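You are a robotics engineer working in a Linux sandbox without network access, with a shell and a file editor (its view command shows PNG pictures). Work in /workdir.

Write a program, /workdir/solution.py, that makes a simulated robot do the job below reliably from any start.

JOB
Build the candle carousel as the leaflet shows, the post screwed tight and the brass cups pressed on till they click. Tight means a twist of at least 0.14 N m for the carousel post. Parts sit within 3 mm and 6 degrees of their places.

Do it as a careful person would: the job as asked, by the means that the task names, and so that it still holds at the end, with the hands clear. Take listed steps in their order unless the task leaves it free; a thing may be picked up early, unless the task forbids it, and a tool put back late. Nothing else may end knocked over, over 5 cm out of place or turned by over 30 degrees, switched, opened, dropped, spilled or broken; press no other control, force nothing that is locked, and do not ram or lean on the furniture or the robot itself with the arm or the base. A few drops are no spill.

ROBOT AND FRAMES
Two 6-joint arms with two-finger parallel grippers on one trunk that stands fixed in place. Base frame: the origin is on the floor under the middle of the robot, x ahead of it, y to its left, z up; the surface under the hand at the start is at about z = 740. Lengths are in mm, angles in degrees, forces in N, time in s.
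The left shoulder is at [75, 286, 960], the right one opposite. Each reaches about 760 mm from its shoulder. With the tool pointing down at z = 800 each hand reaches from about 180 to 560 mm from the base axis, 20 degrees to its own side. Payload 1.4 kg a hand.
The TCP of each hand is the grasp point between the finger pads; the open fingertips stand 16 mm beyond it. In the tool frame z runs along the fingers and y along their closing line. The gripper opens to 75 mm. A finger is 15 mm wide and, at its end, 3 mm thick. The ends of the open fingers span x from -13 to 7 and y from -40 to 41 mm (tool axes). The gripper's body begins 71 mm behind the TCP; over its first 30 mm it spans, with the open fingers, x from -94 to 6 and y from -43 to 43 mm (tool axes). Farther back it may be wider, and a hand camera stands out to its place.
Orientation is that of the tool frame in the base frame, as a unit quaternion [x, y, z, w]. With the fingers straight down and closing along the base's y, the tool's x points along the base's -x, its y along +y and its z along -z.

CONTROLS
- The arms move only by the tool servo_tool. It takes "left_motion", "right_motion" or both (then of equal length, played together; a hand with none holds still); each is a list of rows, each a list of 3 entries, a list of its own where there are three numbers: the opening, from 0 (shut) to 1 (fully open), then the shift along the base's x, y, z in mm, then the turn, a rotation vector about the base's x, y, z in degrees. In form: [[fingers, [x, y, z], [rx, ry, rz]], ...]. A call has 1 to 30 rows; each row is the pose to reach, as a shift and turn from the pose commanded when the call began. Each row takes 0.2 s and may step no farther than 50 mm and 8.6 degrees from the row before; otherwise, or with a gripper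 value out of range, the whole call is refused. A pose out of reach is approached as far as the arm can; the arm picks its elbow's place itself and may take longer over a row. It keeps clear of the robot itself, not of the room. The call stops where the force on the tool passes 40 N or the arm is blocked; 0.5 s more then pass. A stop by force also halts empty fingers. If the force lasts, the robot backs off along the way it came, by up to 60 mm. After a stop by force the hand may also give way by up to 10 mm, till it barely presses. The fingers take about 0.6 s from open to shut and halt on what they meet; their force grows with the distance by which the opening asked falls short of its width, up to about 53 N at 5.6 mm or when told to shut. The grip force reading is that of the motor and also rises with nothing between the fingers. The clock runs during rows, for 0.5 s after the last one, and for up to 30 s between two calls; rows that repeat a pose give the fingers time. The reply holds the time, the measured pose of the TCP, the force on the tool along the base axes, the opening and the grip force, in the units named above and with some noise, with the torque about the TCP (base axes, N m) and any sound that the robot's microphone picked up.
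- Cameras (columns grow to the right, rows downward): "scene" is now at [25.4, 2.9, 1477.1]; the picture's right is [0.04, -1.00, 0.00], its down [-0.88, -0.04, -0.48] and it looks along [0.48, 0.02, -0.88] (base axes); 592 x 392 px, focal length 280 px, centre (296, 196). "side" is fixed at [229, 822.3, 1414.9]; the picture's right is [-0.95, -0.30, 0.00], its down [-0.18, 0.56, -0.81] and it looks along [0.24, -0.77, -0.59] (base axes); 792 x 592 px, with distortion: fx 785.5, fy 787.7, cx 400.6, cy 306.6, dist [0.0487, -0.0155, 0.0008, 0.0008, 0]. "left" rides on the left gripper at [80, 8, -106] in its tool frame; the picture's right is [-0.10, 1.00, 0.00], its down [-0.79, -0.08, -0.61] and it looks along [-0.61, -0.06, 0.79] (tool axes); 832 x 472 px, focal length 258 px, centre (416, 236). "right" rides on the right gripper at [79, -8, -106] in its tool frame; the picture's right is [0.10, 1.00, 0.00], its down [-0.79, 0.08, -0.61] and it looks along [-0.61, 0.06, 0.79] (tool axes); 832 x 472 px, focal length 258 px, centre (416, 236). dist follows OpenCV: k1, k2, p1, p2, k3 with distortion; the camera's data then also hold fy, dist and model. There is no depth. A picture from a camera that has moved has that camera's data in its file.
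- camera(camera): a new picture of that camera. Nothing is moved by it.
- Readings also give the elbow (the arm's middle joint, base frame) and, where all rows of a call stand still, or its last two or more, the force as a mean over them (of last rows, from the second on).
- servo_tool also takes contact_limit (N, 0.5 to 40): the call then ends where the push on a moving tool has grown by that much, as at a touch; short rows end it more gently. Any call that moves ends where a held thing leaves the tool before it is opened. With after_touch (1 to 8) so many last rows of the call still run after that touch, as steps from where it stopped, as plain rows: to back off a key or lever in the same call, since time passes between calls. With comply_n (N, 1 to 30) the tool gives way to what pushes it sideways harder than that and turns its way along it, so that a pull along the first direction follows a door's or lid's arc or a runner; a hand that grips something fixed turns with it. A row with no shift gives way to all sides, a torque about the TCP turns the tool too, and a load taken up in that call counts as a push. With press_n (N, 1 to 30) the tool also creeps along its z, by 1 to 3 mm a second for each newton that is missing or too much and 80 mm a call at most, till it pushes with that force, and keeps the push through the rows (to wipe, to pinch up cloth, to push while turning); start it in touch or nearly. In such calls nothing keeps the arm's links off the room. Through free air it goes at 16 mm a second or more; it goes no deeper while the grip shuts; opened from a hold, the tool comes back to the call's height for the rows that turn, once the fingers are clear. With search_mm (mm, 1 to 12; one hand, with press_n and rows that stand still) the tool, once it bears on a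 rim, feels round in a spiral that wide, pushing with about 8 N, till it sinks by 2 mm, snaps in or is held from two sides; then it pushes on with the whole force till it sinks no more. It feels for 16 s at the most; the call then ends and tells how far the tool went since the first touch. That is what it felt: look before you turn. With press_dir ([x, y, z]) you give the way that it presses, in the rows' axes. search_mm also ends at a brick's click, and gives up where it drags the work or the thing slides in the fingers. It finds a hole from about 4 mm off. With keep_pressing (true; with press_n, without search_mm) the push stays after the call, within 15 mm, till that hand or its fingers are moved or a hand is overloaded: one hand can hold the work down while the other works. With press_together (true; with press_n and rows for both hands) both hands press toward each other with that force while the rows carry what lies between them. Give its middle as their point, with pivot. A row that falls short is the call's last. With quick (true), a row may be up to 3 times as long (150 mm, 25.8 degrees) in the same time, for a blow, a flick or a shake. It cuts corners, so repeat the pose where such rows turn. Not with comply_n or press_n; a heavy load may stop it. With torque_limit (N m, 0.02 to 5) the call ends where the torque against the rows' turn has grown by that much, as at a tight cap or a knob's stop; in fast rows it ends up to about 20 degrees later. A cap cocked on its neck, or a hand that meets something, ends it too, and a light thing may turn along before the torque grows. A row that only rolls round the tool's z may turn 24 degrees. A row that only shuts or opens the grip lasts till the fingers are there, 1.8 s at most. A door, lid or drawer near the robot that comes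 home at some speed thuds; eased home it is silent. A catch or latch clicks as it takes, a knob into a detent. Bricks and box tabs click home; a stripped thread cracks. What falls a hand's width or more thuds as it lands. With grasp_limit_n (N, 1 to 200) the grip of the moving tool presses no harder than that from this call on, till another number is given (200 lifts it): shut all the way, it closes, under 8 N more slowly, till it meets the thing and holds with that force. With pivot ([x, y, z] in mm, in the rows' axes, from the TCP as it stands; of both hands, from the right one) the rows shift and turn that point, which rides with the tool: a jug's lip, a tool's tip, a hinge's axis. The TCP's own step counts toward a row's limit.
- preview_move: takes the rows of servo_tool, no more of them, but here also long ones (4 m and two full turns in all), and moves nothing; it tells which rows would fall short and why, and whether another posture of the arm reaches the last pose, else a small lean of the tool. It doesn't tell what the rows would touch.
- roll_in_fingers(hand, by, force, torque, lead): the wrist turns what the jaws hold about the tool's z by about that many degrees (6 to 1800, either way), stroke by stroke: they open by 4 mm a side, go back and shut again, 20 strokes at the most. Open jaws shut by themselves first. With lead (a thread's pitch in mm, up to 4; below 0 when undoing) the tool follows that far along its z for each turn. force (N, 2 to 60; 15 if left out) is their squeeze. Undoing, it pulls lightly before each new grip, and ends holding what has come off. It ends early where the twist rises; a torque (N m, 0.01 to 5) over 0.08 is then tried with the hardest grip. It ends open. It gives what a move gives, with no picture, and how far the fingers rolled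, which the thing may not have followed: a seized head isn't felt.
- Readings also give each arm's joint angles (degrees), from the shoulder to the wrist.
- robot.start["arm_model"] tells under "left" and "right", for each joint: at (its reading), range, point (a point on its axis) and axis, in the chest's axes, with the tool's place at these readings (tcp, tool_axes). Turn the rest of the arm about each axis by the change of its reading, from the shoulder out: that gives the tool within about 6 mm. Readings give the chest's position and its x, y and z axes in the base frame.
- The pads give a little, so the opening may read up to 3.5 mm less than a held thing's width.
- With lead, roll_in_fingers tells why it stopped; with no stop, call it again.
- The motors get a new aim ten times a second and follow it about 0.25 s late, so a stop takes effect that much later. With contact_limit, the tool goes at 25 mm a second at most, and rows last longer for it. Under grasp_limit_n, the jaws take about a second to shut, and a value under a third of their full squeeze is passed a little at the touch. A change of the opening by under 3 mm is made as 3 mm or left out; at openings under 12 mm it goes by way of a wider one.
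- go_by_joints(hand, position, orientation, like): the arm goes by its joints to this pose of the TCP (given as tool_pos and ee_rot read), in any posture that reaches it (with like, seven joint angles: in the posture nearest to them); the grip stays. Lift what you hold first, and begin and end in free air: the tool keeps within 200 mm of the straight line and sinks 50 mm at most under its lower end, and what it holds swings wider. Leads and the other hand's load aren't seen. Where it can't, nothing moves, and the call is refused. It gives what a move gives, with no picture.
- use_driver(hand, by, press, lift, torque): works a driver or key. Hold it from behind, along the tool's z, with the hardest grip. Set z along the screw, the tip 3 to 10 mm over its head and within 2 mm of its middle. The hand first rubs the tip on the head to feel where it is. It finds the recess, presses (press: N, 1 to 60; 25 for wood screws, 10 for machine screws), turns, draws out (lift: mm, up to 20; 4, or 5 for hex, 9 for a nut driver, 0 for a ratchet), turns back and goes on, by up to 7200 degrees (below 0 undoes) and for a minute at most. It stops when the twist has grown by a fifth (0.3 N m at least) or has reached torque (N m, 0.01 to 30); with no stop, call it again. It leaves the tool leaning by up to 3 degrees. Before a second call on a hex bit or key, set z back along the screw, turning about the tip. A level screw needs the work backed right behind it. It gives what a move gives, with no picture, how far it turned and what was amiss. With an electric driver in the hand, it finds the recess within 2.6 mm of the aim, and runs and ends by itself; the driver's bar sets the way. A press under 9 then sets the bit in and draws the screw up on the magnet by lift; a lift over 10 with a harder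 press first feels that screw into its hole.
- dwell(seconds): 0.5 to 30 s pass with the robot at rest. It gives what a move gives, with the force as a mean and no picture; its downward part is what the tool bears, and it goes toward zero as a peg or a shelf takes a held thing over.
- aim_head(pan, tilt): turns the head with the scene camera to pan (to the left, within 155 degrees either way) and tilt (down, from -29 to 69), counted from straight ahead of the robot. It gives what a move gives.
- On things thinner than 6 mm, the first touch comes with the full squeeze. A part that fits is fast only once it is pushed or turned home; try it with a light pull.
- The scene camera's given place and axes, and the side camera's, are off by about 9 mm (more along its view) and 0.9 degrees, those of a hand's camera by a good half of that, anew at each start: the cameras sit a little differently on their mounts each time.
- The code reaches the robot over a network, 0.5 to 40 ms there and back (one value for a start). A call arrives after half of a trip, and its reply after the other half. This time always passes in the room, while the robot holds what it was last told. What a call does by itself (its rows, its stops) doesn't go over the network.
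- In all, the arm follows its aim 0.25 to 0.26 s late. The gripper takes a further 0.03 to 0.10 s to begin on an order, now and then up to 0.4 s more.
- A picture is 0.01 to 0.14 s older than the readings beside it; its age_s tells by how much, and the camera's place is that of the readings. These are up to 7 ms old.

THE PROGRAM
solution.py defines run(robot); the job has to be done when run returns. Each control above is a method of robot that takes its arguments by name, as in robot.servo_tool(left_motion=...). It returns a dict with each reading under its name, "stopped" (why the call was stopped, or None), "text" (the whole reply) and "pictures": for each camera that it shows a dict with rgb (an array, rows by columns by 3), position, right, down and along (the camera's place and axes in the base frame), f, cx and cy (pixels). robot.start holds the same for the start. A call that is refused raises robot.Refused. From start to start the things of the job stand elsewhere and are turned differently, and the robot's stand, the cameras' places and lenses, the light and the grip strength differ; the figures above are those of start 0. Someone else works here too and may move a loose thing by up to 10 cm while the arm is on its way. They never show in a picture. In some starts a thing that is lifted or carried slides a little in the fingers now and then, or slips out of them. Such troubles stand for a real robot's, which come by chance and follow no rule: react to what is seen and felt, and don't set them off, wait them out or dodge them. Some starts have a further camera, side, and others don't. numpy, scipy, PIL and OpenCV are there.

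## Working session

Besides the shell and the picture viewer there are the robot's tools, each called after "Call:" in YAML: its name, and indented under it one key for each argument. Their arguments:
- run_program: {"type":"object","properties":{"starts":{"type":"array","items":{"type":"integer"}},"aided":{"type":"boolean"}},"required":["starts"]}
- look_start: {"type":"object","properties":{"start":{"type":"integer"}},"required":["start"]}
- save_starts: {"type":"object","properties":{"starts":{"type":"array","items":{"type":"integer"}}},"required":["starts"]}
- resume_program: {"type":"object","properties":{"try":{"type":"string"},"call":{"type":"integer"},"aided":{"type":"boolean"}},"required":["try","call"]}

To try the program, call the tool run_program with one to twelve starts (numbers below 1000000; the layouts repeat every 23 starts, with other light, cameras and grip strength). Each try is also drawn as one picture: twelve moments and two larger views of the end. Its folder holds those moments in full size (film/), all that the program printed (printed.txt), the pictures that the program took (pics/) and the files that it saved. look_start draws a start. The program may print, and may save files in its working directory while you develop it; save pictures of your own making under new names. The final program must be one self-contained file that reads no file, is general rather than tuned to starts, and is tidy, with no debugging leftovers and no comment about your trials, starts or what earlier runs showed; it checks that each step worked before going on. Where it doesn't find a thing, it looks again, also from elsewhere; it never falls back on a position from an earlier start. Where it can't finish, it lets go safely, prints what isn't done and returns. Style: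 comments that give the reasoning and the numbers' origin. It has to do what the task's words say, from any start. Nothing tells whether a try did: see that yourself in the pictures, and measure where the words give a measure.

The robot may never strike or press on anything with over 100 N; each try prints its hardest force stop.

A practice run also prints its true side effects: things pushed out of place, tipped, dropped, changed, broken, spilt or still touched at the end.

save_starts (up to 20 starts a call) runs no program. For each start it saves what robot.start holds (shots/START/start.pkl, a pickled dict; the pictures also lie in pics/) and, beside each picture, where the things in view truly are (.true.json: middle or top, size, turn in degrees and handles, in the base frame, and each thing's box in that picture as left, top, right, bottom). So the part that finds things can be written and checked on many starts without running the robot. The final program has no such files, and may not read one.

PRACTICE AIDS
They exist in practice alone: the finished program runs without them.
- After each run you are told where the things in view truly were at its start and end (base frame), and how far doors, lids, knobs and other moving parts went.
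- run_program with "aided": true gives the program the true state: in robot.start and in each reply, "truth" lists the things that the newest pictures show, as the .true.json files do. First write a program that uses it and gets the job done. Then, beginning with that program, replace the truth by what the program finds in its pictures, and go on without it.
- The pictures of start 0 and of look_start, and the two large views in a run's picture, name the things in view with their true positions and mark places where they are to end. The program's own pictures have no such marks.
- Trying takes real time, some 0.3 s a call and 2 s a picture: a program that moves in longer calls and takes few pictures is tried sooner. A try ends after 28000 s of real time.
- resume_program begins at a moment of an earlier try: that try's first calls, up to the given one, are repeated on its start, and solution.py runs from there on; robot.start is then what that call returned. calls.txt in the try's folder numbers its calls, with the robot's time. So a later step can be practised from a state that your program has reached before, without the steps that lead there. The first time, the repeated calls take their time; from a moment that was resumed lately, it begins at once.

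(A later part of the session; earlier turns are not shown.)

```bash
cd /workdir; cat src/d_arm.py src/e_calibrate.py
```

```text
# ---------------------------------------------------------------------------------------------
# Arms. Link lengths and joint ranges are those of robot.start["arm_model"]; a posture is the
# six joints that move. `side` is 1 for the left arm and -1 for the right.
# ---------------------------------------------------------------------------------------------

LINKS = np.array([[60, 0, 960], [20, 0, 0], [0, 0, 264.05], [245.05, 0, 60], [74, 0, 0],
                  [0, 0, 0]])
WRIST = np.array([-44.05, 0, -166.3])  # where the last two axes cross, in the tool frame
FLANGE = shift([166.3, 0, -44.05]) @ turn(90 * Y)
# The elbow is straight at 13.8. Under about 31 the hand drifts by centimetres that the readings
# don't show, so it is kept above that.
LOWEST = np.array([-148, -88, 32, -88, 2, -118.0])
HIGHEST = np.array([173, 118, 175, 88, 178, 118.0])
STIFFNESS = np.array([1.4, 1.4, 1.4, 0.175, 0.175, 0.175])  # N m per degree, from pushing
# Front edge (x) and top (z) of the slab that bears the arms, and the 10 mm the robot keeps from it.
PLATFORM = np.array([170.0, 900.0])


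def joint_axes(side):
    return np.array([-side * Z, Y, Y, Y, side * Z, -side * X])


@cache
def joint_terms(side):
    """A joint's pose on the link before it is terms[0] + sin * terms[1] + (1 - cos) * terms[2]."""
    cross = np.pad(np.cross(np.eye(3), joint_axes(side)[:, None]), ((0, 0), (0, 1), (0, 1)))
    return np.array([shift(link) for link in LINKS]), cross, cross @ cross


def link_poses(side, postures):
    """The poses of the six links and of the tool, for one posture or an array of them."""
    angles = np.radians(np.subtract(postures, [0, 0, 90, 0, 90, 0]))[..., None, None]
    terms = joint_terms(side)
    steps = terms[0] + np.sin(angles) * terms[1] + (1 - np.cos(angles)) * terms[2]
    poses = list(itertools.accumulate([shift(300 * side * Y), *np.moveaxis(steps, -3, 0), FLANGE],
                                      np.matmul))
    return np.stack(poses[1:], axis=-3)


def forward(side, postures):
    return link_poses(side, postures)[..., 6, :, :]


def joint_room(postures):
    return np.minimum(postures - LOWEST, HIGHEST - postures).min(-1)


def inverse(side, poses):
    """The elbow-up posture for each tool pose, and the degrees left to the nearest joint stop."""
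    upper, lower = LINKS[2, 2], norm(LINKS[3])
    bend = np.arctan2(LINKS[3, 2], LINKS[3, 0])
    wrist = poses[..., :3, :3] @ WRIST + poses[..., :3, 3] - LINKS[0] - 300 * side * Y
    bearing = np.arctan2(wrist[..., 1], wrist[..., 0])
    cos, sin = np.cos(bearing), np.sin(bearing)
    ahead = cos[..., None] * poses[..., 0, :3] + sin[..., None] * poses[..., 1, :3]
    across = cos[..., None] * poses[..., 1, :3] - sin[..., None] * poses[..., 0, :3]
    dip = np.arctan2(-poses[..., 2, 2], ahead[..., 2])
    out = norm(wrist[..., :2]) - LINKS[1, 0] - LINKS[4, 0] * np.cos(dip)
    up = wrist[..., 2] + LINKS[4, 0] * np.sin(dip)
    elbow = np.arccos(np.clip((out**2 + up**2 - upper**2 - lower**2) / (2 * upper * lower), -1, 1))
    shoulder = np.arctan2(out, up) - np.arctan2(lower * np.sin(elbow), upper + lower * np.cos(elbow))
    postures = np.degrees(np.stack([
        -side * bearing, shoulder, elbow + bend, dip - shoulder - elbow - bend + np.pi / 2,
        np.pi / 2 + side * np.arcsin(np.clip(across[..., 2], -1, 1)),
        -side * np.arctan2(across[..., 0], across[..., 1])], axis=-1))
    return postures, joint_room(postures)


def bent(posture):
    """Draws a stretched arm in by a few mm, so that its elbow stays safe when it sags."""
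    return posture + max(LOWEST[2] + 7 - posture[2], 0) * np.array([0, -0.5, 1, -0.5, 0, 0])


def gravity_torques(side, postures):
    """N m on each joint, from rough masses (kg) at the middles of the links and in the hand."""
    links = link_poses(side, postures)
    at = links[..., :6, :2, 3]
    centres = np.concatenate([(at[..., 1:4, :] + at[..., 2:5, :]) / 2, np.array(
        [[-44, 0, -146, 1], [-36, 0, -91, 1]]) @ links[..., 6, :2, :].swapaxes(-1, -2)], axis=-2)
    borne = np.triu(np.ones((6, 5)), -1) * [1.4, 1.0, 0.45, 0.4, 0.75]  # by each joint
    levers = 9.81e-3 * (borne @ centres - borne.sum(1)[:, None] * at)
    axes = (links[..., :6, :2, :3] * joint_axes(side)[:, None]).sum(-1)
    return axes[..., 1] * levers[..., 0] - axes[..., 0] * levers[..., 1]


def densify(postures, step):
    return np.vstack([np.linspace(a, b, int(np.abs(b - a).max() / step) + 2)[:-1]
                      for a, b in zip(postures, postures[1:])] + [postures[-1]])


def straight(start, goal, point=(0, 0, 0)):
    """Poses along the way on which a point of the tool goes straight; the start is left out."""
    step = gap(goal, start, point)
    count = int(max(norm(step[:3]) / 10, norm(step[3:]) / 4)) + 1
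    return np.array([twist(step * k / count, apply(start, point)) @ start
                     for k in range(1, count + 1)])


def camera_pose(picture):
    pose = shift(picture["position"])
    u, _, v = np.linalg.svd(np.c_[picture["right"], picture["down"], picture["along"]])
    pose[:3, :3] = u @ v
    return pose


class Arm:
    """One arm. Poses are true poses unless they are called readings or aims; postures are
    always as the motors count them."""

    # What separates the readings from the truth: six joint offsets, each joint's sag in degrees
    # per N m, and a twist of the arm's foot. Means and sigmas, from calibrating a dozen arms.
    TYPICAL = np.array([0, 0.5, -0.5, 0, 0, 0, 0, 0.03, 0.03, 0.4, 0.6, 0, 0, 0, 0, 0, -1.2, 0])
    DOUBT = np.array([0.6, 1, 1, 2.5, 2.5, 2.5, 0.01, 0.03, 0.05, 0.25, 0.3, 0.01,
                      12, 6, 6, 0.3, 0.4, 0.01])

    def __init__(self, robot, name):
        self.robot, self.name = robot, name
        self.side = 1 if name == "left" else -1
        self.shoulder = LINKS[0] + 300 * self.side * Y
        self.errors = self.TYPICAL
        self.opening = 75.0
        self.load, self.load_width = None, 0.0  # the part in the fingers
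        self.snaps = 0
        self.adrift = False  # after a stop, the pose that is now commanded is only roughly known
        self.note(robot.start)
        self.aim = self.reading
        self.given_mount = inv(self.reading) @ camera_pose(robot.start["pictures"][name])
        self.mount, self.mounts = self.given_mount, []

    def note(self, reply):
        self.reply = reply
        self.reading = shift(reply[self.name + "_tool_pos"])
        self.reading[:3, :3] = Rotation.from_quat(reply[self.name + "_ee_rot"]).as_matrix()
        self.width = reply[self.name + "_gripper_width"]
        self.force = np.array(reply[self.name + "_contact_force"])
        self.snaps += bool(re.search(r"^heard.*(snap|click)", reply["text"], re.MULTILINE))

    def joint_errors(self, postures):
        return self.errors[:6] + self.errors[6:12] * gravity_torques(self.side, postures)

    def links(self, postures):
        return (twist(self.errors[12:], self.shoulder)
                @ link_poses(self.side, postures + self.joint_errors(postures)))

    def tool(self, postures):
        return self.links(postures)[..., 6, :, :]

    def true(self, readings):
        return self.tool(inverse(self.side, readings)[0])

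    def solve(self, poses):
        """Postures for tool poses, and the degrees that each leaves to the nearest joint stop."""
        joints = inverse(self.side, inv(twist(self.errors[12:], self.shoulder)) @ poses)[0]
        postures = joints - self.joint_errors(joints - self.errors[:6])
        return postures, joint_room(postures)

    @property
    def pose(self):
        return self.true(self.reading)

    @property
    def posture(self):
        return inverse(self.side, self.reading)[0]

    @property
    def lead(self):
        """How far each joint's aim is ahead of it."""
        return inverse(self.side, self.aim)[0] - self.posture

    def look(self):
        picture = self.robot.camera(camera=self.name)["pictures"][self.name]
        if len(self.mounts) < 7:  # one rounded reading is 0.4 mm off, the median of seven isn't
            self.mounts.append(gap(inv(self.reading) @ camera_pose(picture), self.given_mount))
        self.reading = camera_pose(picture) @ inv(self.given_mount)
        shot = Shot(picture, np.eye(4))
        shot.arm, shot.reading, shot.width = self, self.reading, self.width
        return self.place(shot)

    def place(self, shot):
        """Gives one of this arm's pictures its pose and its blind area, by the calibration."""
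        shot.tool = self.true(shot.reading)
        shot.eye = shot.tool @ self.mount
        shot.hidden = shot.mask(gripper(shot.width), shot.tool, 2)
        return shot

    def send(self, aims, **options):
        """Commands rows of poses as the motors read them; returns why it stopped, if it did."""
        for first in range(0, len(aims), 30):
            batch = aims[first:first + 30]
            rows = [[self.opening / 75, *gap(aim, self.aim).reshape(2, 3).tolist()]
                    for aim in batch]
            self.note(self.robot.servo_tool(**{self.name + "_motion": rows}, **options))
            stopped = self.reply["stopped"]
            short = re.search(r"out of reach.*?row (\d+).*?short by ([\d.]+)", self.reply["text"])
            if stopped:
                self.aim, self.adrift = self.reading, True
            elif short:  # the command got part of the way to that row, and its lead remains
                before, row = [self.aim, *batch][int(short[1]) - 1:][:2]
                step = gap(row, before)
                step *= ramp(float(short[2]), norm(step[:3]) + 0.1, 0)
                self.aim, self.adrift = twist(step, before[:3, 3]) @ before, True
                stopped = "out of reach"
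            else:
                self.aim = batch[-1]
            if self.load and self.width < max(self.load_width - 7, self.load_width / 3):
                lost, self.load = self.load, None
                raise Trouble(f"a {lost.kind.name} slipped out of the {self.name} hand")
            if stopped:
                return stopped
        return None

    def rest(self, always=False):
        """To be called in free air, where the commanded pose is close to the reading."""
        if self.adrift or always:
            self.aim, self.adrift = self.reading, False

    def follow(self, postures, pace=1.0, **options):
        """Goes through postures at that share of the top speed, easing in and out so that the
        soft joints don't swing on."""
        postures = np.clip(postures, LOWEST + [0.5, 0.5, -5, 0.5, 0.5, 0.5], HIGHEST - 0.5)
        fine = densify(np.vstack([inverse(self.side, self.aim)[0], postures]), 0.5)
        poses = forward(self.side, fine)
        length = np.r_[0, np.cumsum(np.maximum.reduce([
            norm(np.diff(poses[:, :3, 3], axis=0)) / 42,
            norm(rotvec(poses[1:] @ inv(poses[:-1]))) / 8,
            np.abs(np.diff(fine, axis=0))[:, :4].max(1) / 6]))]
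        for count in itertools.count(1):
            k = np.arange(1, count + 1)
            done = np.cumsum(np.minimum.reduce([np.full(count, pace), 0.35 * k, 0.2 * k[::-1]]))
            if done[-1] >= length[-1]:
                break
        return self.send(forward(self.side, np.column_stack([
            np.interp(done / done[-1] * length[-1], length, joint) for joint in fine.T])), **options)

    def move(self, goal, pace=0.4, **options):
        """Straight to a pose. The lead that the joints have now makes up for their sag."""
        return self.follow(self.solve(straight(self.pose, goal))[0] + self.lead, pace, **options)

    def lean(self, *offsets, rows=3, **options):
        """Shifts the aim through offsets from where it is now. In free air the hand follows to
        within a mm or two; against something fixed the arm is a spring of about 0.7 N/mm."""
        corners = np.vstack([np.zeros(3), *offsets]) @ self.pose[:3, :3] @ self.reading[:3, :3].T
        return self.send([shift(step) @ self.aim for a, b in zip(corners, corners[1:])
                          for step in np.linspace(a, b, rows + 1)[1:]], **options)

    def settle(self, goal, within, tries=3):
        """Moves the aim by what is missing till the hand is there."""
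        for _ in range(tries):
            miss = goal[:3, 3] - self.pose[:3, 3]
            if (np.abs(miss) < within).all() or self.lean(np.clip(0.8 * miss, -5, 5), rows=2):
                return

    def spring(self, force, point, postures):
        """The leads with which the joints make a force at a point, and no other."""
        links = self.links(postures)[..., :6, :3, :]
        axes = (links[..., :3] * joint_axes(self.side)[:, None]).sum(-1)
        return np.cross(axes, point - links[..., 3]) @ force / 1000 / STIFFNESS

    def relax(self, lead):
        """Stops pushing: `lead` is what it was in free air."""
        self.follow([self.posture + lead], 0.3)

    def grip(self, opening, force=200):
        self.opening = opening
        if opening:
            self.load = None
        self.send([self.aim] * 2, grasp_limit_n=force)


# ---------------------------------------------------------------------------------------------
# Calibration
# ---------------------------------------------------------------------------------------------

# The part of the table that the arms can reach, as a grid.
CORNER, CELL, GRID = np.array([120.0, -680.0]), 4.0, (180, 360)
RIM = Shape("brown", BASE.pieces)


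def find_mount(arm, shots):
    """Where the camera truly sits on the hand, from how the open fingers show in it."""
    old = arm.given_mount
    arm.given_mount = twist(np.median(arm.mounts, axis=0), old[:3, 3]) @ old
    for shot in shots:
        shot.reading = shot.reading @ old @ inv(arm.given_mount)
    views = [Shot({"rgb": s.raw, "f": s.f, "cx": s.centre[0] + 0.5, "cy": s.centre[1] + 0.5},
                  arm.given_mount) for s in shots[:4]]
    for view in views:
        view.hidden[int(view.centre[1] + 0.21 * view.f):] = 1  # the sliders begin here
    # The stated mount may be a centimetre off, so the fit is begun from several sides.
    fit = max((Fit(views, fingers(shots[0].width), np.eye(4), [4, 4, 5, 0.35, 0.35, 0.35],
                   (14, 10, 7, 5, 4, 3, 2), shift(start))
               for start in [np.zeros(3), *box((0,), (-7, 7), (-7, 7))]), key=lambda fit: fit.share)
    if fit.share < 0.4:
        raise Trouble(f"the {arm.name} camera does not show the fingers")
    arm.mount = inv(fit.pose) @ arm.given_mount


def spot_base(shots):
    """The base anywhere on the table: the one brown disc that is 200 mm wide."""
    seen = sum(s.flat(1 - s.hidden, TABLE + 15, CORNER, GRID, CELL) for s in shots)
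    brown = sum(s.flat((s.colour("brown") - s.colour("table")) * (1 - s.hidden), TABLE + 15,
                       CORNER, GRID, CELL) for s in shots) / (seen + 0.01)
    radius = np.hypot(*np.mgrid[-30:31, -30:31]) * CELL
    disc = np.float32(radius < 95) - ((radius > 105) & (radius < 120))
    score = cv2.filter2D(brown, -1, disc, borderType=cv2.BORDER_CONSTANT)
    return shift([*(CORNER + CELL * np.array(np.unravel_index(score.argmax(), GRID))), TABLE])


def fit_base(shot, guess, spread, reaches):
    """The base in one picture, whichever way it is turned; None if it isn't clearly there."""
    rim = Fit([shot], RIM, guess, spread, reaches)
    if rim.share < 0.3:
        return None
    fit = Fit([shot], BASE, best_turn([shot], BASE, rim.pose, 90), [10, 10, 10, 3, 3, 5],
              (4, 3, 2, 2))
    return fit if fit.share > 0.55 and fit.count > 110 else None


def calibrate(arms, shots):
    """Finds the joint errors that make all pictures agree on one base, lying on the table."""
    sightings = [(s, fit_base(s, spot_base([s]), [20, 20, 20, 3, 3, 0.1], (16, 11, 7, 5, 3)))
                 for s in shots]
    sightings = [(s, fit) for s, fit in sightings if fit]
    if not sightings:
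        raise Trouble("the base is not in sight")
    middle = np.median([fit.pose[:2, 3] for _, fit in sightings], axis=0)
    turns = np.radians([4 * heading(fit.pose[:, 0]) for _, fit in sightings])
    base = shift([*middle, TABLE]) @ turn(np.angle(np.exp(1j * turns).sum(), deg=True) / 4 * Z)
    for _ in range(2):
        base = adjust_arms(arms, sightings, base)
        sightings = [(s, fit_base(s.arm.place(s), base, [5, 5, 5, 1, 1, 0.1], (6, 4, 3)))
                     for s in shots]
        sightings = [(s, fit) for s, fit in sightings if fit]
    for arm in arms:
        if sum(s.arm is arm and norm(fit.pose[:3, 3] - base[:3, 3]) < 6
               for s, fit in sightings) < 4:
            raise Trouble(f"too few pictures of the {arm.name} hand agree on the base")
    return base


def adjust_arms(arms, sightings, base):
    """One least-squares round over both arms' errors and the base's place and turn."""
    groups = []
    for arm in arms:
        own = [(s, fit) for s, fit in sightings if s.arm is arm]
        if own:
            # The holes repeat every 90 degrees. Backlash adds about 0.6 mm and 0.15 degrees
            # to what a picture leaves open.
            seen = [inv(s.tool) @ fit.pose @ turn(90 * Z * round(
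                heading((inv(fit.pose) @ base)[:, 0]) / 90)) for s, fit in own]
            scales = [np.linalg.cholesky(inv(inv(fit.information + 1e-3 * np.eye(6))
                                             + np.diag([0.6**2] * 3 + [0.15**2] * 3))).T
                      for _, fit in own]
            groups.append((arm, np.array([s.reading for s, _ in own]), np.array(seen),
                           np.array(scales)))

    def moved(x):
        return twist([x[0], x[1], 0, 0, 0, x[2]], base[:3, 3]) @ base

    def misses(x):
        target, result = moved(x), []
        for (arm, readings, seen, scales), scaled in zip(groups, np.split(x[3:], len(groups))):
            arm.errors = Arm.TYPICAL + scaled * Arm.DOUBT
            found = arm.true(readings) @ seen
            miss = np.c_[(found - target)[:, :3] @ [*BASE.middle, 1], rotvec(found @ inv(target))]
            # In the middle of the workspace the fingertips are within a few mm of their reading.
            middle = tool_pose([400, 150 * arm.side, 800])
            result += [np.einsum("nij,nj->ni", scales, miss).ravel(), scaled,
                       gap(arm.true(middle), middle)[:3] / 3]
        return np.concatenate(result)

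    x = np.zeros(3 + len(Arm.DOUBT) * len(groups))
    for loss in ("soft_l1", "cauchy"):
        x = least_squares(misses, x, loss=loss, f_scale=2.5, max_nfev=20).x
    misses(x)
    return moved(x)
```

```bash
cd /workdir; cat src/f_parts.py src/g_world.py
```

```text
# ---------------------------------------------------------------------------------------------
# The kinds of parts, and finding them
# ---------------------------------------------------------------------------------------------

def leaning(angle):
    """Which way is up, in a round part's frame, when its axis leans by this much."""
    return apply(turn(angle * Y), Z)


class Kind:
    """`rests` are the ways a part can lie: which way is up in its frame, and the heights of
    its lowest point above the table (on a rack or on the base it is not 0). They are the faces
    of the part's hull that have its centre of mass above them. A part that is let go leaning by
    `rocks` rights itself; that is half the angle at which it would fall over."""

    def __init__(self, name, shape, count, rocks, rests):
        self.name, self.shape, self.count = name, shape, count
        self.rocks, self.rests = rocks, rests
        self.round = shape is not VANE
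        self.usual = 1 if self.round else 3  # how many of the rests occur without a fall

    def in_rack(self, pose):
        foot = apply(pose, self.shape.corners)[:, 2].min() - TABLE
        return self.shape in (CANDLE, VANE) and tilt(pose) < 10 and 2.5 < foot < 16

    def showing(self, pose):
        """The shape of a loose part, without what is hidden in the candles' rack."""
        return CANDLE.sunk(14) if self.round and self.in_rack(pose) else self.shape

    def resting(self, up, yaw=0.0, place=(0, 0), height=0.0):
        """The pose in which the part rests with its middle over a place."""
        up = unit(np.array(up, float))
        pose = turn(yaw * Z) @ turn(swing(up, Z) if up[2] > -0.999 else 180 * X)
        return shift([*(place - apply(pose, self.shape.middle)[:2]),
                      TABLE + height - apply(pose, self.shape.corners)[:, 2].min()]) @ pose


ON_SIDE, BLADE_FLAT = (0.106, -0.982, 0.159), (-0.16, -0.54, 0.83)  # the usual rests of a vane
UPSIDE_DOWN = (0, 0.2, -0.98)
# Attitudes from which a vane that is let go tips into the first two, by its centre of mass.
TIPS_ON_SIDE, TIPS_FLAT = (0.14, -0.93, -0.34), (-0.13, -0.62, 0.77)
NEARLY_UPRIGHT = (-0.14, -0.17, 0.97)
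KINDS = {kind.name: kind for kind in (
    Kind("post", POST, 1, 7, [(Z, [0]), (leaning(92), [0, 20])]),
    Kind("tree", TREE, 4, 10, [(Z, [0, 20]), (leaning(100), [0, 20])]),
    Kind("cup", CUP, 4, 25, [(Z, [0, 20]), (leaning(90), [0, 20]), (-Z, [0, 20])]),
    Kind("candle", CANDLE, 4, 5, [(Z, [0, 6]), (leaning(90), [0, 20])]),
    Kind("hub", HUB, 1, 20, [(Z, [0, 20]), (leaning(90), [0]), (-Z, [0, 20])]),
    Kind("vane", VANE, 6, 0, [(ON_SIDE, [0, 20]), (BLADE_FLAT, [0, 10, 20]), ((-0.05, 0, 1), [11]),
                              (UPSIDE_DOWN, [0, 20]), ((-0.04, 0.66, -0.75), [0]),
                              ((0.132, 0.991, 0), [0])]))}
LEVELS = np.arange(0, 133, CELL)  # heights above the table; the post's wood ends at 124


def right_way_round(kind, shots, pose):
    """Turns a pose over if the part only looks the same that way up.

    A vane cannot lie rolled by 7 to 22 degrees, but one that is upside down seems to.
    A cup's foot is flat from 5 mm outwards, whereas its top has a bore of radius 7. Between rings
    at 6 and 10 mm the log of the colour differs by under 0.25 on the foot, over 0.45 on the top.
    """
    if kind.shape is VANE and 7 < heading([pose[2, 2], -pose[2, 1]]) < 22:
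        middle = apply(pose, VANE.middle)
        return kind.resting(UPSIDE_DOWN, heading(pose[:, 0]), middle[:2],
                            20 * (middle[2] > TABLE + 22))
    votes = 0.0
    for shot, (height, outward) in itertools.product(shots, ((0, -1), (24.4, 1))):
        rings = shot.project(apply(pose, [circle(radius, height) for radius in (6.2, 10)]))
        sight = shot.eye[:3, 3] - apply(pose, height * Z)
        facing = outward * unit(sight) @ pose[:3, 2]
        if kind.shape is CUP and facing > 0.35 and shot.sees(np.vstack(rings)).all():
            contrast = np.median(norm(np.diff(np.log(sample(shot.raw, rings) + 4.0), axis=0)))
            votes += outward * min(contrast - 0.35, 0.3) * (facing / norm(sight)) ** 2
    return pose if votes >= 0 else pose @ turn(180 * Y, CUP.middle)


class Survey:
    """Several pictures merged into a grid of small cubes over the table.

    For each colour a cube holds the pictures' vote, from 1 (all show that colour there) to -1
    (all show bare table behind it). Any other colour may be something in the way, so it counts
    only a third against.
    """

    def __init__(self, shots):
        self.shots = shots
        names = ["table", "beech", "green", "brass", "red", "birch"]
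        sums = np.zeros((len(LEVELS), *GRID, len(names) + 1), np.float32)
        cells = CORNER + CELL * np.moveaxis(np.indices(GRID), 0, -1)
        for shot in shots:
            seen = 1 - shot.hidden
            layers = [shot.colour(name) * seen for name in names] + [np.float32(seen)]
            nearness = np.float32(200**2 / (200**2 + norm(cells - shot.eye[:2, 3]) ** 2))
            for some in (slice(0, 4), slice(4, 7)):  # OpenCV warps four layers at the most
                image = np.dstack(layers[some])
                for k, level in enumerate(LEVELS):
                    sums[k, ..., some] += (shot.flat(image, TABLE + level, CORNER, GRID, CELL)
                                           * nearness[..., None])
        sums[..., :-1] /= sums[..., -1:] + 0.05
        self.shares = dict(zip(names, np.moveaxis(sums, -1, 0)))

    def votes(self, colour):
        own, table = self.shares[colour], self.shares["table"]
        return own - table - (1 - own - table) / 3

    def showing(self, shape, pose):
        """The pictures that have a shape in view, the best first."""
        core = apply(pose, shape.core)
        merits = [(s.sees(s.project(core)).mean(), norm(s.eye[:3, 3] - core[0])) for s in self.shots]
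        return [self.shots[k] for k in np.argsort([far / 1000 - seen for seen, far in merits])
                if merits[k][0] > 0.7]

    def presence(self, shape, pose):
        """The best pictures' vote for a shape's colour inside it, against the table's and the
        base's. Other colours may be something in front, so they don't count."""
        votes = []
        for shot in self.showing(shape, pose)[:5]:
            uv = shot.project(apply(pose, shape.core))[None]
            own = shot.colour(shape.colour, uv)
            behind = np.maximum(shot.colour("table", uv), shot.colour("brown", uv))
            votes.append((own - behind * (1 - own)).mean())
        return np.mean(votes) if votes else 0.0

    def askew(self, shape, pose):
        """The pose of a tree that has been knocked askew in its shallow hole; else `pose` itself.
        Upright ones seem to lean by 8 degrees at the most."""
        shots = self.showing(shape, pose)[:5]
        if shape is not TREE or not shots:
            return pose
        fit = Fit(shots, TREE.sunk(5), pose, [3, 3, 3, 12, 12, 1], (10, 7, 5, 3, 2))
        return fit.pose if tilt(fit.pose) > 12 and fit.share > 0.6 else pose

    def guesses(self, kind):
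        """Resting poses in which a kind's shape covers its colour and little else, best first:
        (score, whether it is a usual rest, pose)."""
        votes = self.votes(kind.shape.colour)
        seeds = np.argwhere(votes[:12].max(0) > 0.25)
        votes = np.pad(votes, ((0, 30), (30, 30), (30, 30)), constant_values=-1)
        strides = np.array([votes.shape[2], 1, votes[0].size])
        anchors = (seeds + 30) @ strides[:2]
        guesses = []
        # End for end a lying part covers much the same cubes, so both ways get their guesses.
        for (rest, (up, heights)), half in itertools.product(enumerate(kind.rests), (0, 180)):
            yaws = [0] if kind.round and abs(up[2]) > 0.99 else range(half, half + 180, 8)
            if half not in yaws:
                continue
            poses = [kind.resting(up, yaw, height=h) for h in heights for yaw in yaws]
            scores = np.zeros((len(poses), len(seeds)))
            for score, pose in zip(scores, poses):
                for points, sign in ((kind.shape.core, 1), (kind.shape.halo, -1)):
                    cubes = np.rint((apply(pose, points) - TABLE * Z) / CELL).astype(int)
                    cubes = cubes[cubes[:, 2] >= 0]
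                    score += sign * votes.ravel()[anchors[:, None] + cubes @ strides].mean(1)
            best, left = scores.argmax(0), scores.max(0)
            for _ in range(kind.count + (14 if rest < kind.usual else 4)):
                if not len(left) or left.max() < (0.25 if rest < kind.usual else 0.5):
                    break
                k = left.argmax()
                guesses.append((left[k], rest < kind.usual,
                                shift([*(CORNER + CELL * seeds[k]), 0]) @ poses[best[k]]))
                left[norm(seeds - seeds[k]) * CELL < 20] = 0
        return sorted(guesses, key=lambda guess: -guess[0] - guess[1])

    def confirm(self, kind, pose):
        """Fits a guess to the pictures that show it best; returns the pose and how well it fits."""
        shots = self.showing(kind.shape, pose)[:5]
        if not shots:
            return pose, 0.0
        lean = 0.3 if kind.round and abs(pose[2, 2]) > 0.99 else 6
        pose = Fit(shots, kind.showing(pose), pose, [4, 4, 0.3, lean, lean, 6], (5, 3, 2)).pose
        shares = sorted(Fit([shot], kind.showing(pose), pose, [1.5, 1.5, 1.5, 1, 1, 1], (3, 2)).share
                        for shot in shots)
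        return right_way_round(kind, self.showing(kind.shape, pose), pose), np.mean(shares[-3:])

    def find(self, kind, base, taken, seats, fallen):
        """The poses of the parts of one kind, the surest first, leaving out those in `taken`.

        A hub, cup or vane looks much the same upside down, but is hardly so unless one has
        `fallen`. A part that has slipped from the fingers may also be in one of the free `seats`.
        True parts fit with a share of 0.7 or more; wax bars and the like reach 0.5.
        """
        def possible(pose):
            return (BASE.distance(apply(inv(base) @ pose, kind.shape.core)) < -4).mean() < 0.1 \
                and not any(overlap(kind, pose, other) for other in taken)

        checked, bonus = [], 0.2 if fallen else 1.0
        seats = [self.askew(kind.shape, pose) for pose in seats * fallen]
        in_seats = [(1.5 * self.presence(kind.shape, pose), True, pose) for pose in seats]
        for score, usual, pose in in_seats + self.guesses(kind):
            rival = max([c[0] for c in checked if overlap(kind, pose, c[2])] + [0])
            if score > 0.25 and rival < score + bonus * usual + 1.9 and possible(pose):
                pose, share = self.confirm(kind, pose)
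                if share > (0.45 if usual else 0.6) and score + 2 * share > 1.8 and possible(pose):
                    checked.append((score + 2 * share + bonus * usual, score + 2 * share, pose))
        found = []
        for _, merit, pose in sorted(checked, key=lambda c: -c[0]):
            if not any(overlap(kind, pose, other) for _, other in found):
                found.append((merit, pose))
        return [pose for _, pose in sorted(found, key=lambda f: -f[0])]


def overlap(kind, pose, other):
    return (kind.shape.distance(apply(inv(other) @ pose, kind.shape.core)) < 4).mean() > 0.25


# ---------------------------------------------------------------------------------------------
# What stands on the table, and how much room it leaves
# ---------------------------------------------------------------------------------------------

def map_clutter(shots, known):
    """Points on everything that is neither table nor part, and the cells of bare table.

    A cube is empty if pictures show bare table behind it, and nothing floats. Pixels that show
    known parts say nothing either way.
    """
    sums = np.zeros((len(LEVELS), *GRID, 4), np.float32)
    for shot in shots:
        seen = (1 - shot.hidden) * (sum(shot.mask(shape, pose, 4) for shape, pose in known) == 0)
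        wood = np.maximum(shot.colour("brown"), shot.colour("beech"))
        layers = np.dstack([seen, shot.colour("table") * seen, wood * seen,
                            shot.colour("metal") * seen]).astype(np.float32)
        for k, level in enumerate(LEVELS):
            sums[k] += shot.flat(layers, TABLE + level, CORNER, GRID, CELL)
    seen, table, wood, metal = np.moveaxis(sums, -1, 0)
    solid = table < 0.3 + 0.1 * seen
    top = np.zeros(GRID, np.uint8)
    bare = ndimage.binary_opening(~solid[0], np.ones((5, 5)))
    cv2.fillConvexPoly(top, cv2.convexHull(np.argwhere(bare)[:, ::-1].astype(np.int32)), 1)
    top = ndimage.binary_erosion(top, iterations=3, border_value=1)
    solid[0] = ndimage.binary_opening(solid[0] & top & (seen[0] > 0.9), np.ones((2, 2)))
    cells = np.argwhere(solid[0])
    feet = np.c_[CORNER + CELL * cells, np.full(len(cells), TABLE + 3)]
    apart = np.full(GRID, np.inf)  # from the nearest known part
    apart[tuple(cells.T)] = np.min([shape.distance(apply(inv(pose), feet))
                                    for shape, pose in known], axis=0)
    solid[0] &= apart >= 3
    heights = np.cumprod(solid, axis=0).sum(0) * CELL + CELL * solid[0]
    blobs, count = ndimage.label(solid[0])
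    for blob in (blobs == k + 1 for k in range(count)):
        if blob.sum() < 40 and metal[0][blob].sum() > 0.5 * seen[0][blob].sum():
            heights[blob] = 92  # the tab of a wick, which is too thin to be carved
        elif blob.sum() < 40 and apart[blob].min() < 18:
            heights[blob] = 0  # a part's shadow
        elif blob.sum() < 1000 and wood[0][blob].sum() > 0.5 * seen[0][blob].sum():
            heights[blob] = np.minimum(heights[blob], 21)  # the racks are 20 mm high
        elif blob.sum() > 1000:
            # A leaflet hides the table behind it. It leans back by 25 to 30 degrees.
            slope = 2.2 * CELL * np.cumsum(blob, axis=0)
            heights[blob] = np.where(heights > LEVELS[-1] + CELL, np.minimum(slope, 230),
                                     np.minimum(heights, slope + 20))[blob]
    columns = heights[..., None] > np.arange(0, 240, CELL)
    shell = np.argwhere(columns & ~ndimage.binary_erosion(columns, border_value=1))
    return shell * CELL + [*CORNER, TABLE], top & ~solid[0]


def ball_grid(xs, ys, zs, radius):
    return np.c_[box(xs, ys, zs), np.full(len(xs) * len(ys) * len(zs), float(radius))]


def finger_balls(width):
    """Balls (x, y, z, radius) that fill the fingers, in the tool frame."""
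    rows = [(14.4, 5, -2.6, 3, 1.6), (10, 4, -7, 3, 2.2), (4, 3.5, -12, 3, 2.8),
            (-3, 3, -16, 3, 3.4), (-12, 2.5, -21, 4, 4.4), (-24, 0, -24, 3, 7), (-40, -3, -33, 3, 10)]
    return np.vstack([ball_grid(np.linspace(near, far, count), [s * (width / 2 + r)], [z], r)
                      for z, near, far, count, r in rows for s in (-1, 1)])


def hand_balls(width):
    """The same for the rest of the hand: sliders, body, motor, wrist and camera."""
    slider = width / 2 + 17
    return np.vstack([
        ball_grid([-58, -40, -22, -3], [-slider, -slider / 3, slider / 3, slider], [-64], 11),
        ball_grid(np.linspace(-81, -7, 5), np.linspace(-36, 36, 5), [-86], 16),
        [[-44, 0, -118, 34], [-74, 0, -108, 24], [*WRIST, 48]],
        [[88, 0, -114, 24], [50, 0, -122, 24], [12, 0, -122, 24]]])


# The corners of the gripper's body, which are lowest when the hand leans back. In such postures
# they meet the table up to 12 mm sooner than the calibration tells.
KEEL = ball_grid([-94], [-43, 43], [-71], 10)
# Balls on the forearm and on the link after it, whose motor stands out by 100 mm.
FOREARM = ball_grid([65, 125, 185, 245], [0], [58], 48)
KNUCKLE = np.r_[ball_grid([35], [0], [10], 48), ball_grid([60, 86], [-12, 12], [48, 78], 29)]


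# For each kind: what bears it, its homes there, the height above its home at which it meets
# the rim, the height below which it is surely in, and how much farther from the camera it seems
# to be in the fingers than it is. The post's home is where its thread takes.
FITS = {"post": (None, [shift(25.5 * Z)], 8.5, 2, 0),
        "tree": (None, [shift([*hole, 15]) for hole in HOLES], 7, 3, 0),
        "cup": (None, [shift([*pin, 20]) for pin in PINS], 6.3, 3.6, -1.1),
        "candle": ("cup", [shift(12 * Z)], 12.4, 7, 1.2),
        "hub": ("post", [shift(125.5 * Z)], 19.5, 12, 0.7),
        "vane": ("hub", [slot @ shift([19.5, 0, 31]) for slot in SLOTS], 13, 7.5, -0.9)}
DROOP = turn(2.8 * Y)  # a vane that is let go hangs in the play of its slot


class Seat:
    """A place for a part: `home` is its pose on the part that bears it, or else on the base."""

    def __init__(self, bench, name, bearer, number):
        self.bench, self.bearer, self.number = bench, bearer, number
        _, homes, self.depth, self.inside, self.bias = FITS[name]
        self.home, self.spins = homes[number], name == "vane"
        self.hides = {"tree": 5, "candle": 12.4, "vane": 13}.get(name, -1)

    @property
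    def pose(self):
        return self.bench.on(self.bearer) @ self.home


class Part:
    """A thing on the table. Once it is built in, it has a `seat`, and `home` is its pose on
    what bears it. `held` is its pose in the tool frame while it is carried."""

    def __init__(self, kind, pose):
        self.kind, self.shape, self.pose = kind, kind.shape, pose
        self.seat = self.home = self.held = self.gripped = self.hung = self.choice = None
        self.failures = np.zeros(2 * len(GRASPS[kind.name]))  # by arm and grasp

    @property
    def showing(self):
        """Its shape without what is hidden in its seat or rack."""
        return self.shape.sunk(self.seat.hides) if self.seat else self.kind.showing(self.pose)


def from_platform(points):
    beyond = np.abs(points - [0, 0, PLATFORM[1] - 30]) - [PLATFORM[0], 430, 30]
    return norm(np.maximum(beyond, 0))


class Room:
    """Tells how far an arm keeps from everything, as things stand now."""

    AMPLE = 18.0  # more clearance than this isn't worth telling apart

    def __init__(self, clutter, base, parts, rotor=False):
        """With `rotor`, all the space under the finished rotor counts as taken."""
        self.base = base[:3, 3]
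        self.drum = (116, 197) if rotor else (100, 20)  # radius and height
        self.tree = cKDTree(np.vstack([clutter, [self.base]]
                                      + [apply(part.pose, part.shape.skin) for part in parts]),
                            balanced_tree=False)

    def from_things(self, points, reach):
        """Distances from everything but the table itself."""
        base = np.stack([norm(points[..., :2] - self.base[:2]), points[..., 2] - TABLE],
                        axis=-1) - self.drum
        return np.minimum.reduce([self.tree.query(points, distance_upper_bound=reach)[0],
                                  from_platform(points), norm(np.maximum(base, 0))])

    def around(self, poses, balls, rise=0.0):
        """For each pose, the clearance of balls that ride on it, after lifting them by `rise`."""
        points = ride(poses, balls)
        points[..., 2] += rise
        room = np.minimum(points[..., 2] - TABLE - balls[:, 3], self.AMPLE).min(-1)
        for radius in np.unique(balls[:, 3]):
            room = np.minimum(room, self.from_things(points[..., balls[:, 3] == radius, :],
                                                     radius + self.AMPLE).min(-1) - radius)
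        return room

    def behind_fingers(self, arm, postures, width):
        """For each posture, the clearance of the arm and of the hand without its fingers."""
        links = arm.links(postures)
        return np.min([self.around(links[..., 6, :, :], hand_balls(width)),
                       self.around(links[..., 2, :, :], FOREARM),
                       self.around(links[..., 3, :, :], KNUCKLE),
                       (ride(links[..., 6, :, :], KEEL)[..., 2] - KEEL[:, 3]).min(-1) - TABLE],
                      axis=0)

    def clearance(self, arm, postures, width, load=None, tips_rise=0.0):
        """The same with the fingers. `load` is points on a held part, in the tool frame."""
        tools, balls = arm.tool(postures), finger_balls(width)
        rooms = [self.behind_fingers(arm, postures, width),
                 self.around(tools, balls, tips_rise * ramp(balls[:, 2], -20, 0))]
        if load is not None:
            rooms.append(self.around(tools, np.c_[load, np.full(len(load), 2.0)]))
        return np.min(rooms, axis=0)
```

```bash
cd /workdir; cat src/h_plan.py
```

```text
# ---------------------------------------------------------------------------------------------
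# Planning: which hand takes which part how, and where it is set down on the way if need be
# ---------------------------------------------------------------------------------------------

PAD = np.array([0.5, 0, 11.5])  # the middle of the pads' ends, 4.5 mm short of the tips
PUSH = {"cup": 28}  # N; the cups snap on at 13 to 28 N, all other parts slide in with less than 5
SPINS = np.array([turn(a * Z) for a in range(0, 360, 12)])


class Grasp:
    """`pose` is the tool in the part's frame, `width` what lies between the pads.

    `awkward` is what it costs to put the part into its seat this way. A `loose` grasp only
    serves to bring it nearer, and the part may turn in it. One that comes at a `skew` to the
    part's faces turns it by `squaring` (in the tool frame) as the fingers shut.
    """

    def __init__(self, at, orientation, pitch, width, slack, cost, awkward=0.0, loose=False,
                 skew=0.0):
        square, self.pose = (shift(at) @ orientation @ tool_pose(np.zeros(3), yaw, pitch)
                             @ shift(-PAD) for yaw in (skew - wrap(skew, 90), skew))
        self.squaring = inv(square) @ self.pose
        self.width, self.opening, self.cost, self.loose = width, width + 2 * slack, cost, loose
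        # Beyond a pitch of 20 the camera sees a seat too flatly to tell how far away it is, and
        # below -10 the part hides it.
        beyond = max(pitch - 20, -10 - pitch, 0)
        self.awkward = awkward + beyond / 5 + (beyond / 12) ** 2


def round_grasps(height, width, steepest=45, awkward=0.0):
    """Across the axis. Pitches beyond `steepest` only serve to turn a fallen part over."""
    pitches = [-45, -30, -15, 0, 10, 20, 30, 38, 45, 55, 63, 75, 90, 105, 125, 135, 150, 170, 195,
               215, -55, -38]
    return [Grasp(height * Z, np.eye(4), pitch, width, 7,
                  min(abs(pitch - 15) / 40, 1) + (abs(pitch) > steepest), awkward)
            for pitch in pitches]


def rolled_grasps(height, width, rolls):
    """For a round part that stands very far or very near: the higher up it is held and the more
    the hand is rolled, the farther the hand can lean before it meets the table."""
    return [Grasp(height * Z, turn(roll * X), pitch, width, 7, 3 + abs(roll) / 24, np.inf, True)
            for roll in rolls for pitch in (45, 50, -30)]


def lying_grasps(height, width, skews):
    """For a fallen part that lies far away or hemmed in: from above, askew to its axis."""
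    return [Grasp(height * Z, turn(end * Y), pitch, width, 6 + abs(wrap(skew, 90)) / 6,
                  7 + abs(wrap(skew, 90)) / 16, np.inf, True, skew)
            for end in (-90, 90) for pitch in (-25, 0, 22, 42) for skew in skews]


def vane_grasps():
    """Grasps from the sides of the vane's length, each facing either way at several pitches.

    The first ones hold the bar by its sides with the camera over the tenon, and only they put
    it in. A far vane is only reached by a leaning hand, which has to take it as it can.
    """
    square = [(0, 0, (11, 0, 8.5), 10), (0, 180, (16, 0, 8.5), 10)] + [
        (side, yaw, at, width) for side, at, width in
        ((90, (20, -2, 6), 12), (180, (21, 0, 3.5), 10), (270, (20, 2, 6), 12)) for yaw in (0, 180)]
    grasps = [Grasp(at, turn(side * X) @ turn(yaw * Z), pitch, width, 5,
                    (side > 90) + abs(pitch - 10) / 50, np.inf if side else yaw / 20)
              for side, yaw, at, width in square for pitch in (-35, -20, 0, 15, 26, 38)]
    loose = [(side, yaw, 0, (22, 0, 8), 11, (-20, 0, 15, 26))  # upright in the rack
             for side in (-13, 13) for yaw in (0, 180)]
    loose += [(side, yaw, skew, at, width, (-20, 0, 15, 26, 38, 44))  # as it lies, in three ways
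              for sides, at, width in (((61, 71, 83, 95, 105), (22, -2, 6), 12),
                                       ((10, 22, 33, 58), (24, -1, 8), 13),
                                       ((170, 192, 212), (24, 0, 4), 11))
              for side in sides for yaw in (0, 180) for skew in (-32, -16, 0, 16, 32)]
    loose += [(81, yaw, 0, (0, -5, z), 9, (15, 26, 32, 38))  # on its side, by the tenon's ends
              for yaw, z in ((90, -8.8), (-90, -12))]
    loose += [(side, yaw, 0, (0, 0, -8.8), 9, (0,))  # the same upside down, to roll it over
              for side in (143, 149, 155, 161, 190) for yaw in (90, -90)]
    return grasps + [Grasp(at, turn(side * X) @ turn(yaw * Z), pitch, width, 5 + abs(skew) / 4,
                           3 + abs(pitch - 10) / 50 + abs(skew) / 16 + abs(wrap(side, 90)) / 20
                           + (yaw % 180 > 0),
                           np.inf, True, skew)
                     for side, yaw, skew, at, width, pitches in loose for pitch in pitches]


# Trees are held by their widest tier, and by the top one to stand a fallen one up; the post by its
# neck. A candle is best held low: with a longer lever it turns in the fingers when its foot rubs
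# on the cup.
GRASPS = {"post": round_grasps(90, 19.5) + lying_grasps(60, 17.5, (-30, 0, 30)),
          "tree": round_grasps(14.7, 28.5) + rolled_grasps(28, 23.4, (-12, 0, 12))
          + [Grasp(38 * Z, np.eye(4), pitch, 16, 8, 2, np.inf) for pitch in (-58, -54, 63, 67)]
          + lying_grasps(14, 28.5, (-25, 0, 25)) + lying_grasps(29, 23.4, (-25, 0, 25)),
          "cup": round_grasps(10, 24) + rolled_grasps(17, 24, (-24, -12, 12, 24))
          + lying_grasps(12, 24, (-90, -68, -22, 0, 22, 68, 90)),
          "candle": round_grasps(27, 14, 60) + round_grasps(45, 14, 60, 2.5)
          + lying_grasps(33, 14, (-44, -22, 0, 22, 44)),
          "hub": round_grasps(18, 56) + rolled_grasps(20, 56, (-12, 12))
          + lying_grasps(18, 56, (0,)),
          "vane": vane_grasps()}


def way_out(tools):
    """The steepest way up on which open fingers stay beside what they have let go."""
    closing = tools[..., :3, 1]
    return unit(Z - closing * closing[..., 2:])


def lifted(tools, distance):
    tools = tools.copy()
    tools[..., :3, 3] += distance * way_out(tools)
    return tools


def stance_costs(arm, tools, grasp, room, push=0):
    """How cramped each tool pose is, by the joints' stops and by things nearby; inf if too much."""
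    cost = np.full(len(tools), np.inf)
    postures, slack = arm.solve(tools)
    above, slack_above = arm.solve(lifted(tools, 35))
    slack = np.minimum(slack, slack_above + 2)
    k = np.flatnonzero(slack > 3)
    if len(k):
        # Fingertips have to come close to what is under them, but to nothing beside them. The
        # lower one of a rolled hand may brush the table as it opens, and so may a loose grasp.
        free = room.clearance(arm, np.array([postures[k], above[k]]), grasp.opening,
                              tips_rise=11).min(0)
        under = room.around(tools[k], finger_balls(grasp.opening),
                            5 * np.abs(tools[k, 2:3, 1]) + 5 * grasp.loose)
        cramped = 4 * ramp(free, 16, 3) ** 2 + 5 * ramp(free, 7, 3) + 5 * (under < 0.8)
        strained = 1.5 * ramp(slack[k], 14, 3) ** 2 + np.abs(postures[k, 5]) / 400
        if push:  # pushing takes an aim far beyond the hand, which must not be in the robot
            aims = postures[k] + arm.spring(-push * Z, tools[k, None, :3, 3], postures[k])
            balls = hand_balls(grasp.width)
            spare = (from_platform(ride(forward(arm.side, aims), balls)) - balls[:, 3]).min(-1)
            strained += 12 * ramp(spare, 5, -15)
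            strained += 3 * ramp(postures[k, 2], 56, 36)  # a stretched arm jams parts in seats
        cost[k] = np.where((free > 3) & (under > -2.2), cramped + strained, np.inf)
    return cost


def stances(ways, kind, poses, room, push=0):
    """For each pose of a part and each way (arm, grasp): the best stance's cost and tool pose."""
    spins = SPINS if kind.round else SPINS[:1]
    poses, costs, best = np.reshape(poses, (-1, 1, 4, 4)) @ spins, [], []
    for arm, grasp in ways:
        tools = poses @ grasp.pose
        cost = np.full(tools.shape[:2], np.inf)
        # The closing line's slope: a rolling part is taken squarely, a loose grasp nearly so.
        slope = 0.45 if grasp.loose else 0.12 if kind.round else 1
        downward = (tools[..., 2, 2] < -0.2) & (np.abs(tools[..., 2, 1]) < slope)
        if downward.any():
            cost[downward] = stance_costs(arm, tools[downward], grasp, room, push)
        costs.append(cost.min(1) + grasp.cost / 2)
        best.append(tools[np.arange(len(poses)), cost.argmin(1)])
    return np.stack(costs, axis=1), np.stack(best, axis=1)


def resting_places(part, room, bare):
    """Poses on free spots of the table in which the part can be let go.

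    Returns them, the risk of each, and for each the index of the pose in which it comes to rest.
    """
    kind = part.kind
    spots = box(range(220, 600, 20), range(-400, 401, 20), [TABLE + 20])
    cells = tuple(np.int32((spots[:, :2] - CORNER) / CELL).T)
    free = np.minimum(room.from_things(spots, 99), CELL * ndimage.distance_transform_edt(bare)[cells])
    # Roomy spots that both arms reach are best; they are taken well apart.
    merit = np.where(free > 28, np.minimum(free, 80) - norm(spots[:, :2] - [340, 0]) / 10, -np.inf)
    places = [apply(part.pose, kind.shape.middle)[:2]]
    while len(places) < (14 if kind.round else 24) and np.isfinite(merit.max()):
        places.append(spots[merit.argmax(), :2])
        merit[norm(spots[:, :2] - places[-1]) < 45] = -np.inf
    # Each entry: which way is up, at what height, the risk, and the entry that it settles into.
    if kind.round:
        releases = [(Z, 0, 0, 0)]
        if tilt(part.pose) > 20:
            releases += [(kind.rests[1][0], 0, 1, 1), (leaning(kind.rocks), 0, 0.5, 0)]
        if tilt(part.pose) > 135:
            releases.append((leaning(90 + kind.rocks), 0, 1.5, 1))
    else:
        releases = [(BLADE_FLAT, 0, 0, 0), (TIPS_FLAT, 0, 0.3, 0), (ON_SIDE, 0, 0, 2)]
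        if part.pose[2, 2] > 0.95:
            releases.append((NEARLY_UPRIGHT, 0, 2, 0))
        elif part.pose[2, 1] > 0.1:
            releases += [(TIPS_ON_SIDE, 0, 1, 2), (UPSIDE_DOWN, 0, 0, 4)]
    poses, risks, settles, firsts = [], [], [], []
    for up, height, risk, into in releases:
        firsts.append(len(poses))
        own = [kind.resting(up, yaw, place, height) for place in places
               for yaw in ([0] if up is Z else range(0, 360, 20))]
        poses, risks = poses + own, risks + [risk] * len(own)
        alike = len(own) // len(places) if releases[into][0] is Z else 1
        settles += [firsts[into] + k // alike for k in range(len(own))]
    poses, settles = np.array(poses), np.array(settles)
    points = ride(poses, kind.shape.core)
    free = np.minimum(room.from_things(points, 30), norm(points[..., :2] - room.base[:2]) - 100)
    free = free.min(1) - 3
    cells = np.clip(np.int32((points[..., :2] - CORNER) / CELL), 0, np.subtract(GRID, 1))
    good = (free > 8) & bare[cells[..., 0], cells[..., 1]].all(1)
    good &= good[settles]
    return poses[good], (risks + ramp(free, 20, 8))[good], (np.cumsum(good) - 1)[settles[good]]


def worth_trying(ways, part, room, loose_too):
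    """Indices of ways to plan with: of the many loose grasps only the easiest few."""
    firm = [k for k, (_, grasp) in enumerate(ways) if not grasp.loose]
    if not loose_too:
        return firm
    ease = stances(ways, part.kind, [part.pose], room)[0][0] + part.failures
    return firm + [k for k in ease.argsort() if ways[k][1].loose and np.isfinite(ease[k])][:40]


class Leg:
    """One carry: an arm takes the part with `grasp` at tool pose `take` and lets go at `put`."""

    EFFORT = 2.0  # a further carry is worth this much in stance costs

    def __init__(self, bench, part, seats, via_table=False, direct=True):
        """The first carry of the cheapest chain from the part's pose to any of the seats; without
        seats, a carry to some other place."""
        kind, held, ways = part.kind, part in bench.held(), bench.ways(part.kind.name)
        room, later = bench.room(part), bench.room(part, rotor=not kind.round)
        tried = [part.choice] * held + worth_trying(ways, part, room, via_table and not held)
        ways, failures = [ways[k] for k in tried], part.failures[tried]
        places, risks, settles = [], 0, []
        if via_table:
            places, risks, settles = resting_places(part, later, bench.bare)
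        poses = [part.pose, *(seat.pose for seat in seats), *places]
        first_place = 1 + len(seats)

        def everywhere(ways, failures):
            costs, tools = map(np.concatenate, zip(
                stances(ways, kind, poses[:1], room),
                stances(ways, kind, poses[1:first_place], room, PUSH.get(kind.name, 5)),
                stances(ways, kind, places, later)))
            costs[:first_place] += failures
            costs[1:first_place] += [grasp.awkward for _, grasp in ways]
            return costs, tools

        costs, tools = everywhere(ways, failures)
        if bench.built("vane"):  # the rotor may turn, so reaching under it is a risk
            costs[0] += 6 * np.isinf(stances(ways, kind, poses[:1], later)[0][0])
        to_go = np.r_[np.inf, np.zeros(len(seats)), np.full(len(places), np.inf)]
        for _ in range(3 * via_table):
            onward = costs[first_place:] + (costs + to_go[:, None]).min(0) + self.EFFORT
            to_go[first_place:] = onward.min(1)[settles] + risks
        to_go[1:first_place] = 0 if direct else np.inf
        if via_table and not seats:
            to_go[1:] = risks + 20 * (norm(places[:, :2, 3] - part.pose[:2, 3]) < 80)
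        best = 0 if held else (costs[0] + (costs + to_go[:, None]).min(0)).argmin()
        self.part, self.choice, (self.arm, self.grasp) = part, tried[best], ways[best]
        costs, tools = costs[:, best], tools[:, best]
        if held:
            # It goes on as it now lies in the fingers; any place is better than none.
            actual = copy.copy(self.grasp)
            actual.pose, actual.loose = inv(part.held), kind.round and actual.loose
            new_costs, new_tools = (v[:, 0] for v in everywhere([(self.arm, actual)], failures[0]))
            tools = np.where(np.isfinite(new_costs)[:, None, None], new_tools, tools)
            costs = np.r_[0, np.minimum(new_costs, costs + 60)[1:]]
            to_go[first_place:] = np.minimum(to_go[first_place:], 50)
        goal = (costs + to_go).argmin()
        self.cost = costs[0] + costs[goal] + to_go[goal] + self.EFFORT
        self.take, self.put, self.goal = tools[0], tools[goal], poses[goal]
        self.held = part.held if held else inv(self.grasp.pose)
        self.seat = seats[goal - 1] if 0 < goal < first_place else None
        self.rest = places[settles[goal - first_place]] if goal >= first_place else self.goal


def raised(arm, posture, height, slant=(0, 0)):
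    """Postures that take the TCP up to a height: in a line as far as the arm reaches, then on
    by turning the shoulder."""
    pose = arm.tool(posture)
    steps = [shift([*np.multiply(slant, min(dz, 100)), dz]) @ pose
             for dz in np.arange(0, max(height - pose[2, 3], 0) + 10, 10)]
    postures, slack = arm.solve(np.array(steps))
    postures = np.vstack([posture, postures[1:][np.minimum.accumulate(slack[1:]) > 2]])
    while arm.tool(postures[-1])[2, 3] < height - 5 and postures[-1, 1] > -40:
        postures = np.vstack([postures, np.minimum(postures[-1] + [0, -2, 0, 2, 0, 0], HIGHEST - 2)])
    return postures


def best_slant(arm, posture, room, load):
    """How far to go aside for each mm up, so that the hand comes out from among things."""
    def tightest(slant):
        free = room.clearance(arm, raised(arm, posture, 980, slant), arm.opening, load)
        return (free - np.minimum(free[0] + np.arange(len(free)) - 2.5, 12)).min()

    if tightest((0, 0)) > 0:
        return 0, 0
    return max((polar(steep, angle) for steep in (0, 0.2, 0.45, 0.9) for angle in range(0, 360, 30)),
               key=lambda slant: min(tightest(slant), 1) - norm(slant))


def route(arm, goal, room, load=None, over=95):
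    """A way through the joints to a posture: up, across and down, no higher than it has to be.

    Far moves keep `over` mm above the table: 95 clears any loose part, wherever it has been put.
    """
    start = arm.posture
    hang = 16 if load is None else max(16, arm.pose[2, 3] - apply(arm.pose, load)[:, 2].min())
    far = norm(gap(arm.tool(goal), arm.pose)[:3]) > 40 or np.abs(goal - start).max() > 15
    lowest = TABLE + over + hang if far else 0
    heights = [lowest, *range(int(max(lowest, 850)) + 25, 1100, 25)]
    detours = [np.zeros(6)] + [np.array([swerve, -20 * pull, 25 * pull, -5 * pull, 0, 0])
                               for pull in (1, 0, 2) for swerve in (0, -20, 20) if pull or swerve]
    ends = room.clearance(arm, np.array([start, goal]), arm.opening, load).min()
    out, back = (best_slant(arm, posture, room, load) for posture in (start, goal))
    best = (-np.inf, None)
    for detour, height in itertools.product(detours, heights):
        up, down = raised(arm, start, height, out), raised(arm, goal, height, back)[::-1]
        via = np.clip((up[-1] + down[0]) / 2 + detour, LOWEST + 2, HIGHEST - 2)
        across = densify(np.array([up[-1], via, down[0]]), 1.0)
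        path = densify(np.vstack([up, across, down]), 1.0)
        if arm.tool(across)[:, 2, 3].min() < lowest - 15:
            continue
        free = room.clearance(arm, path, arm.opening, load).min()
        if free > min(ends - 2.5, 15) and room.clearance(
                arm, across, arm.opening, load).min() > (15 if far else ends - 2.5):
            return path
        best = max(best, (free, path), key=lambda option: option[0])
    if best[0] < min(ends - 3, 5):
        raise Trouble(f"no clear way for the {arm.name} arm")
    return best[1]
```

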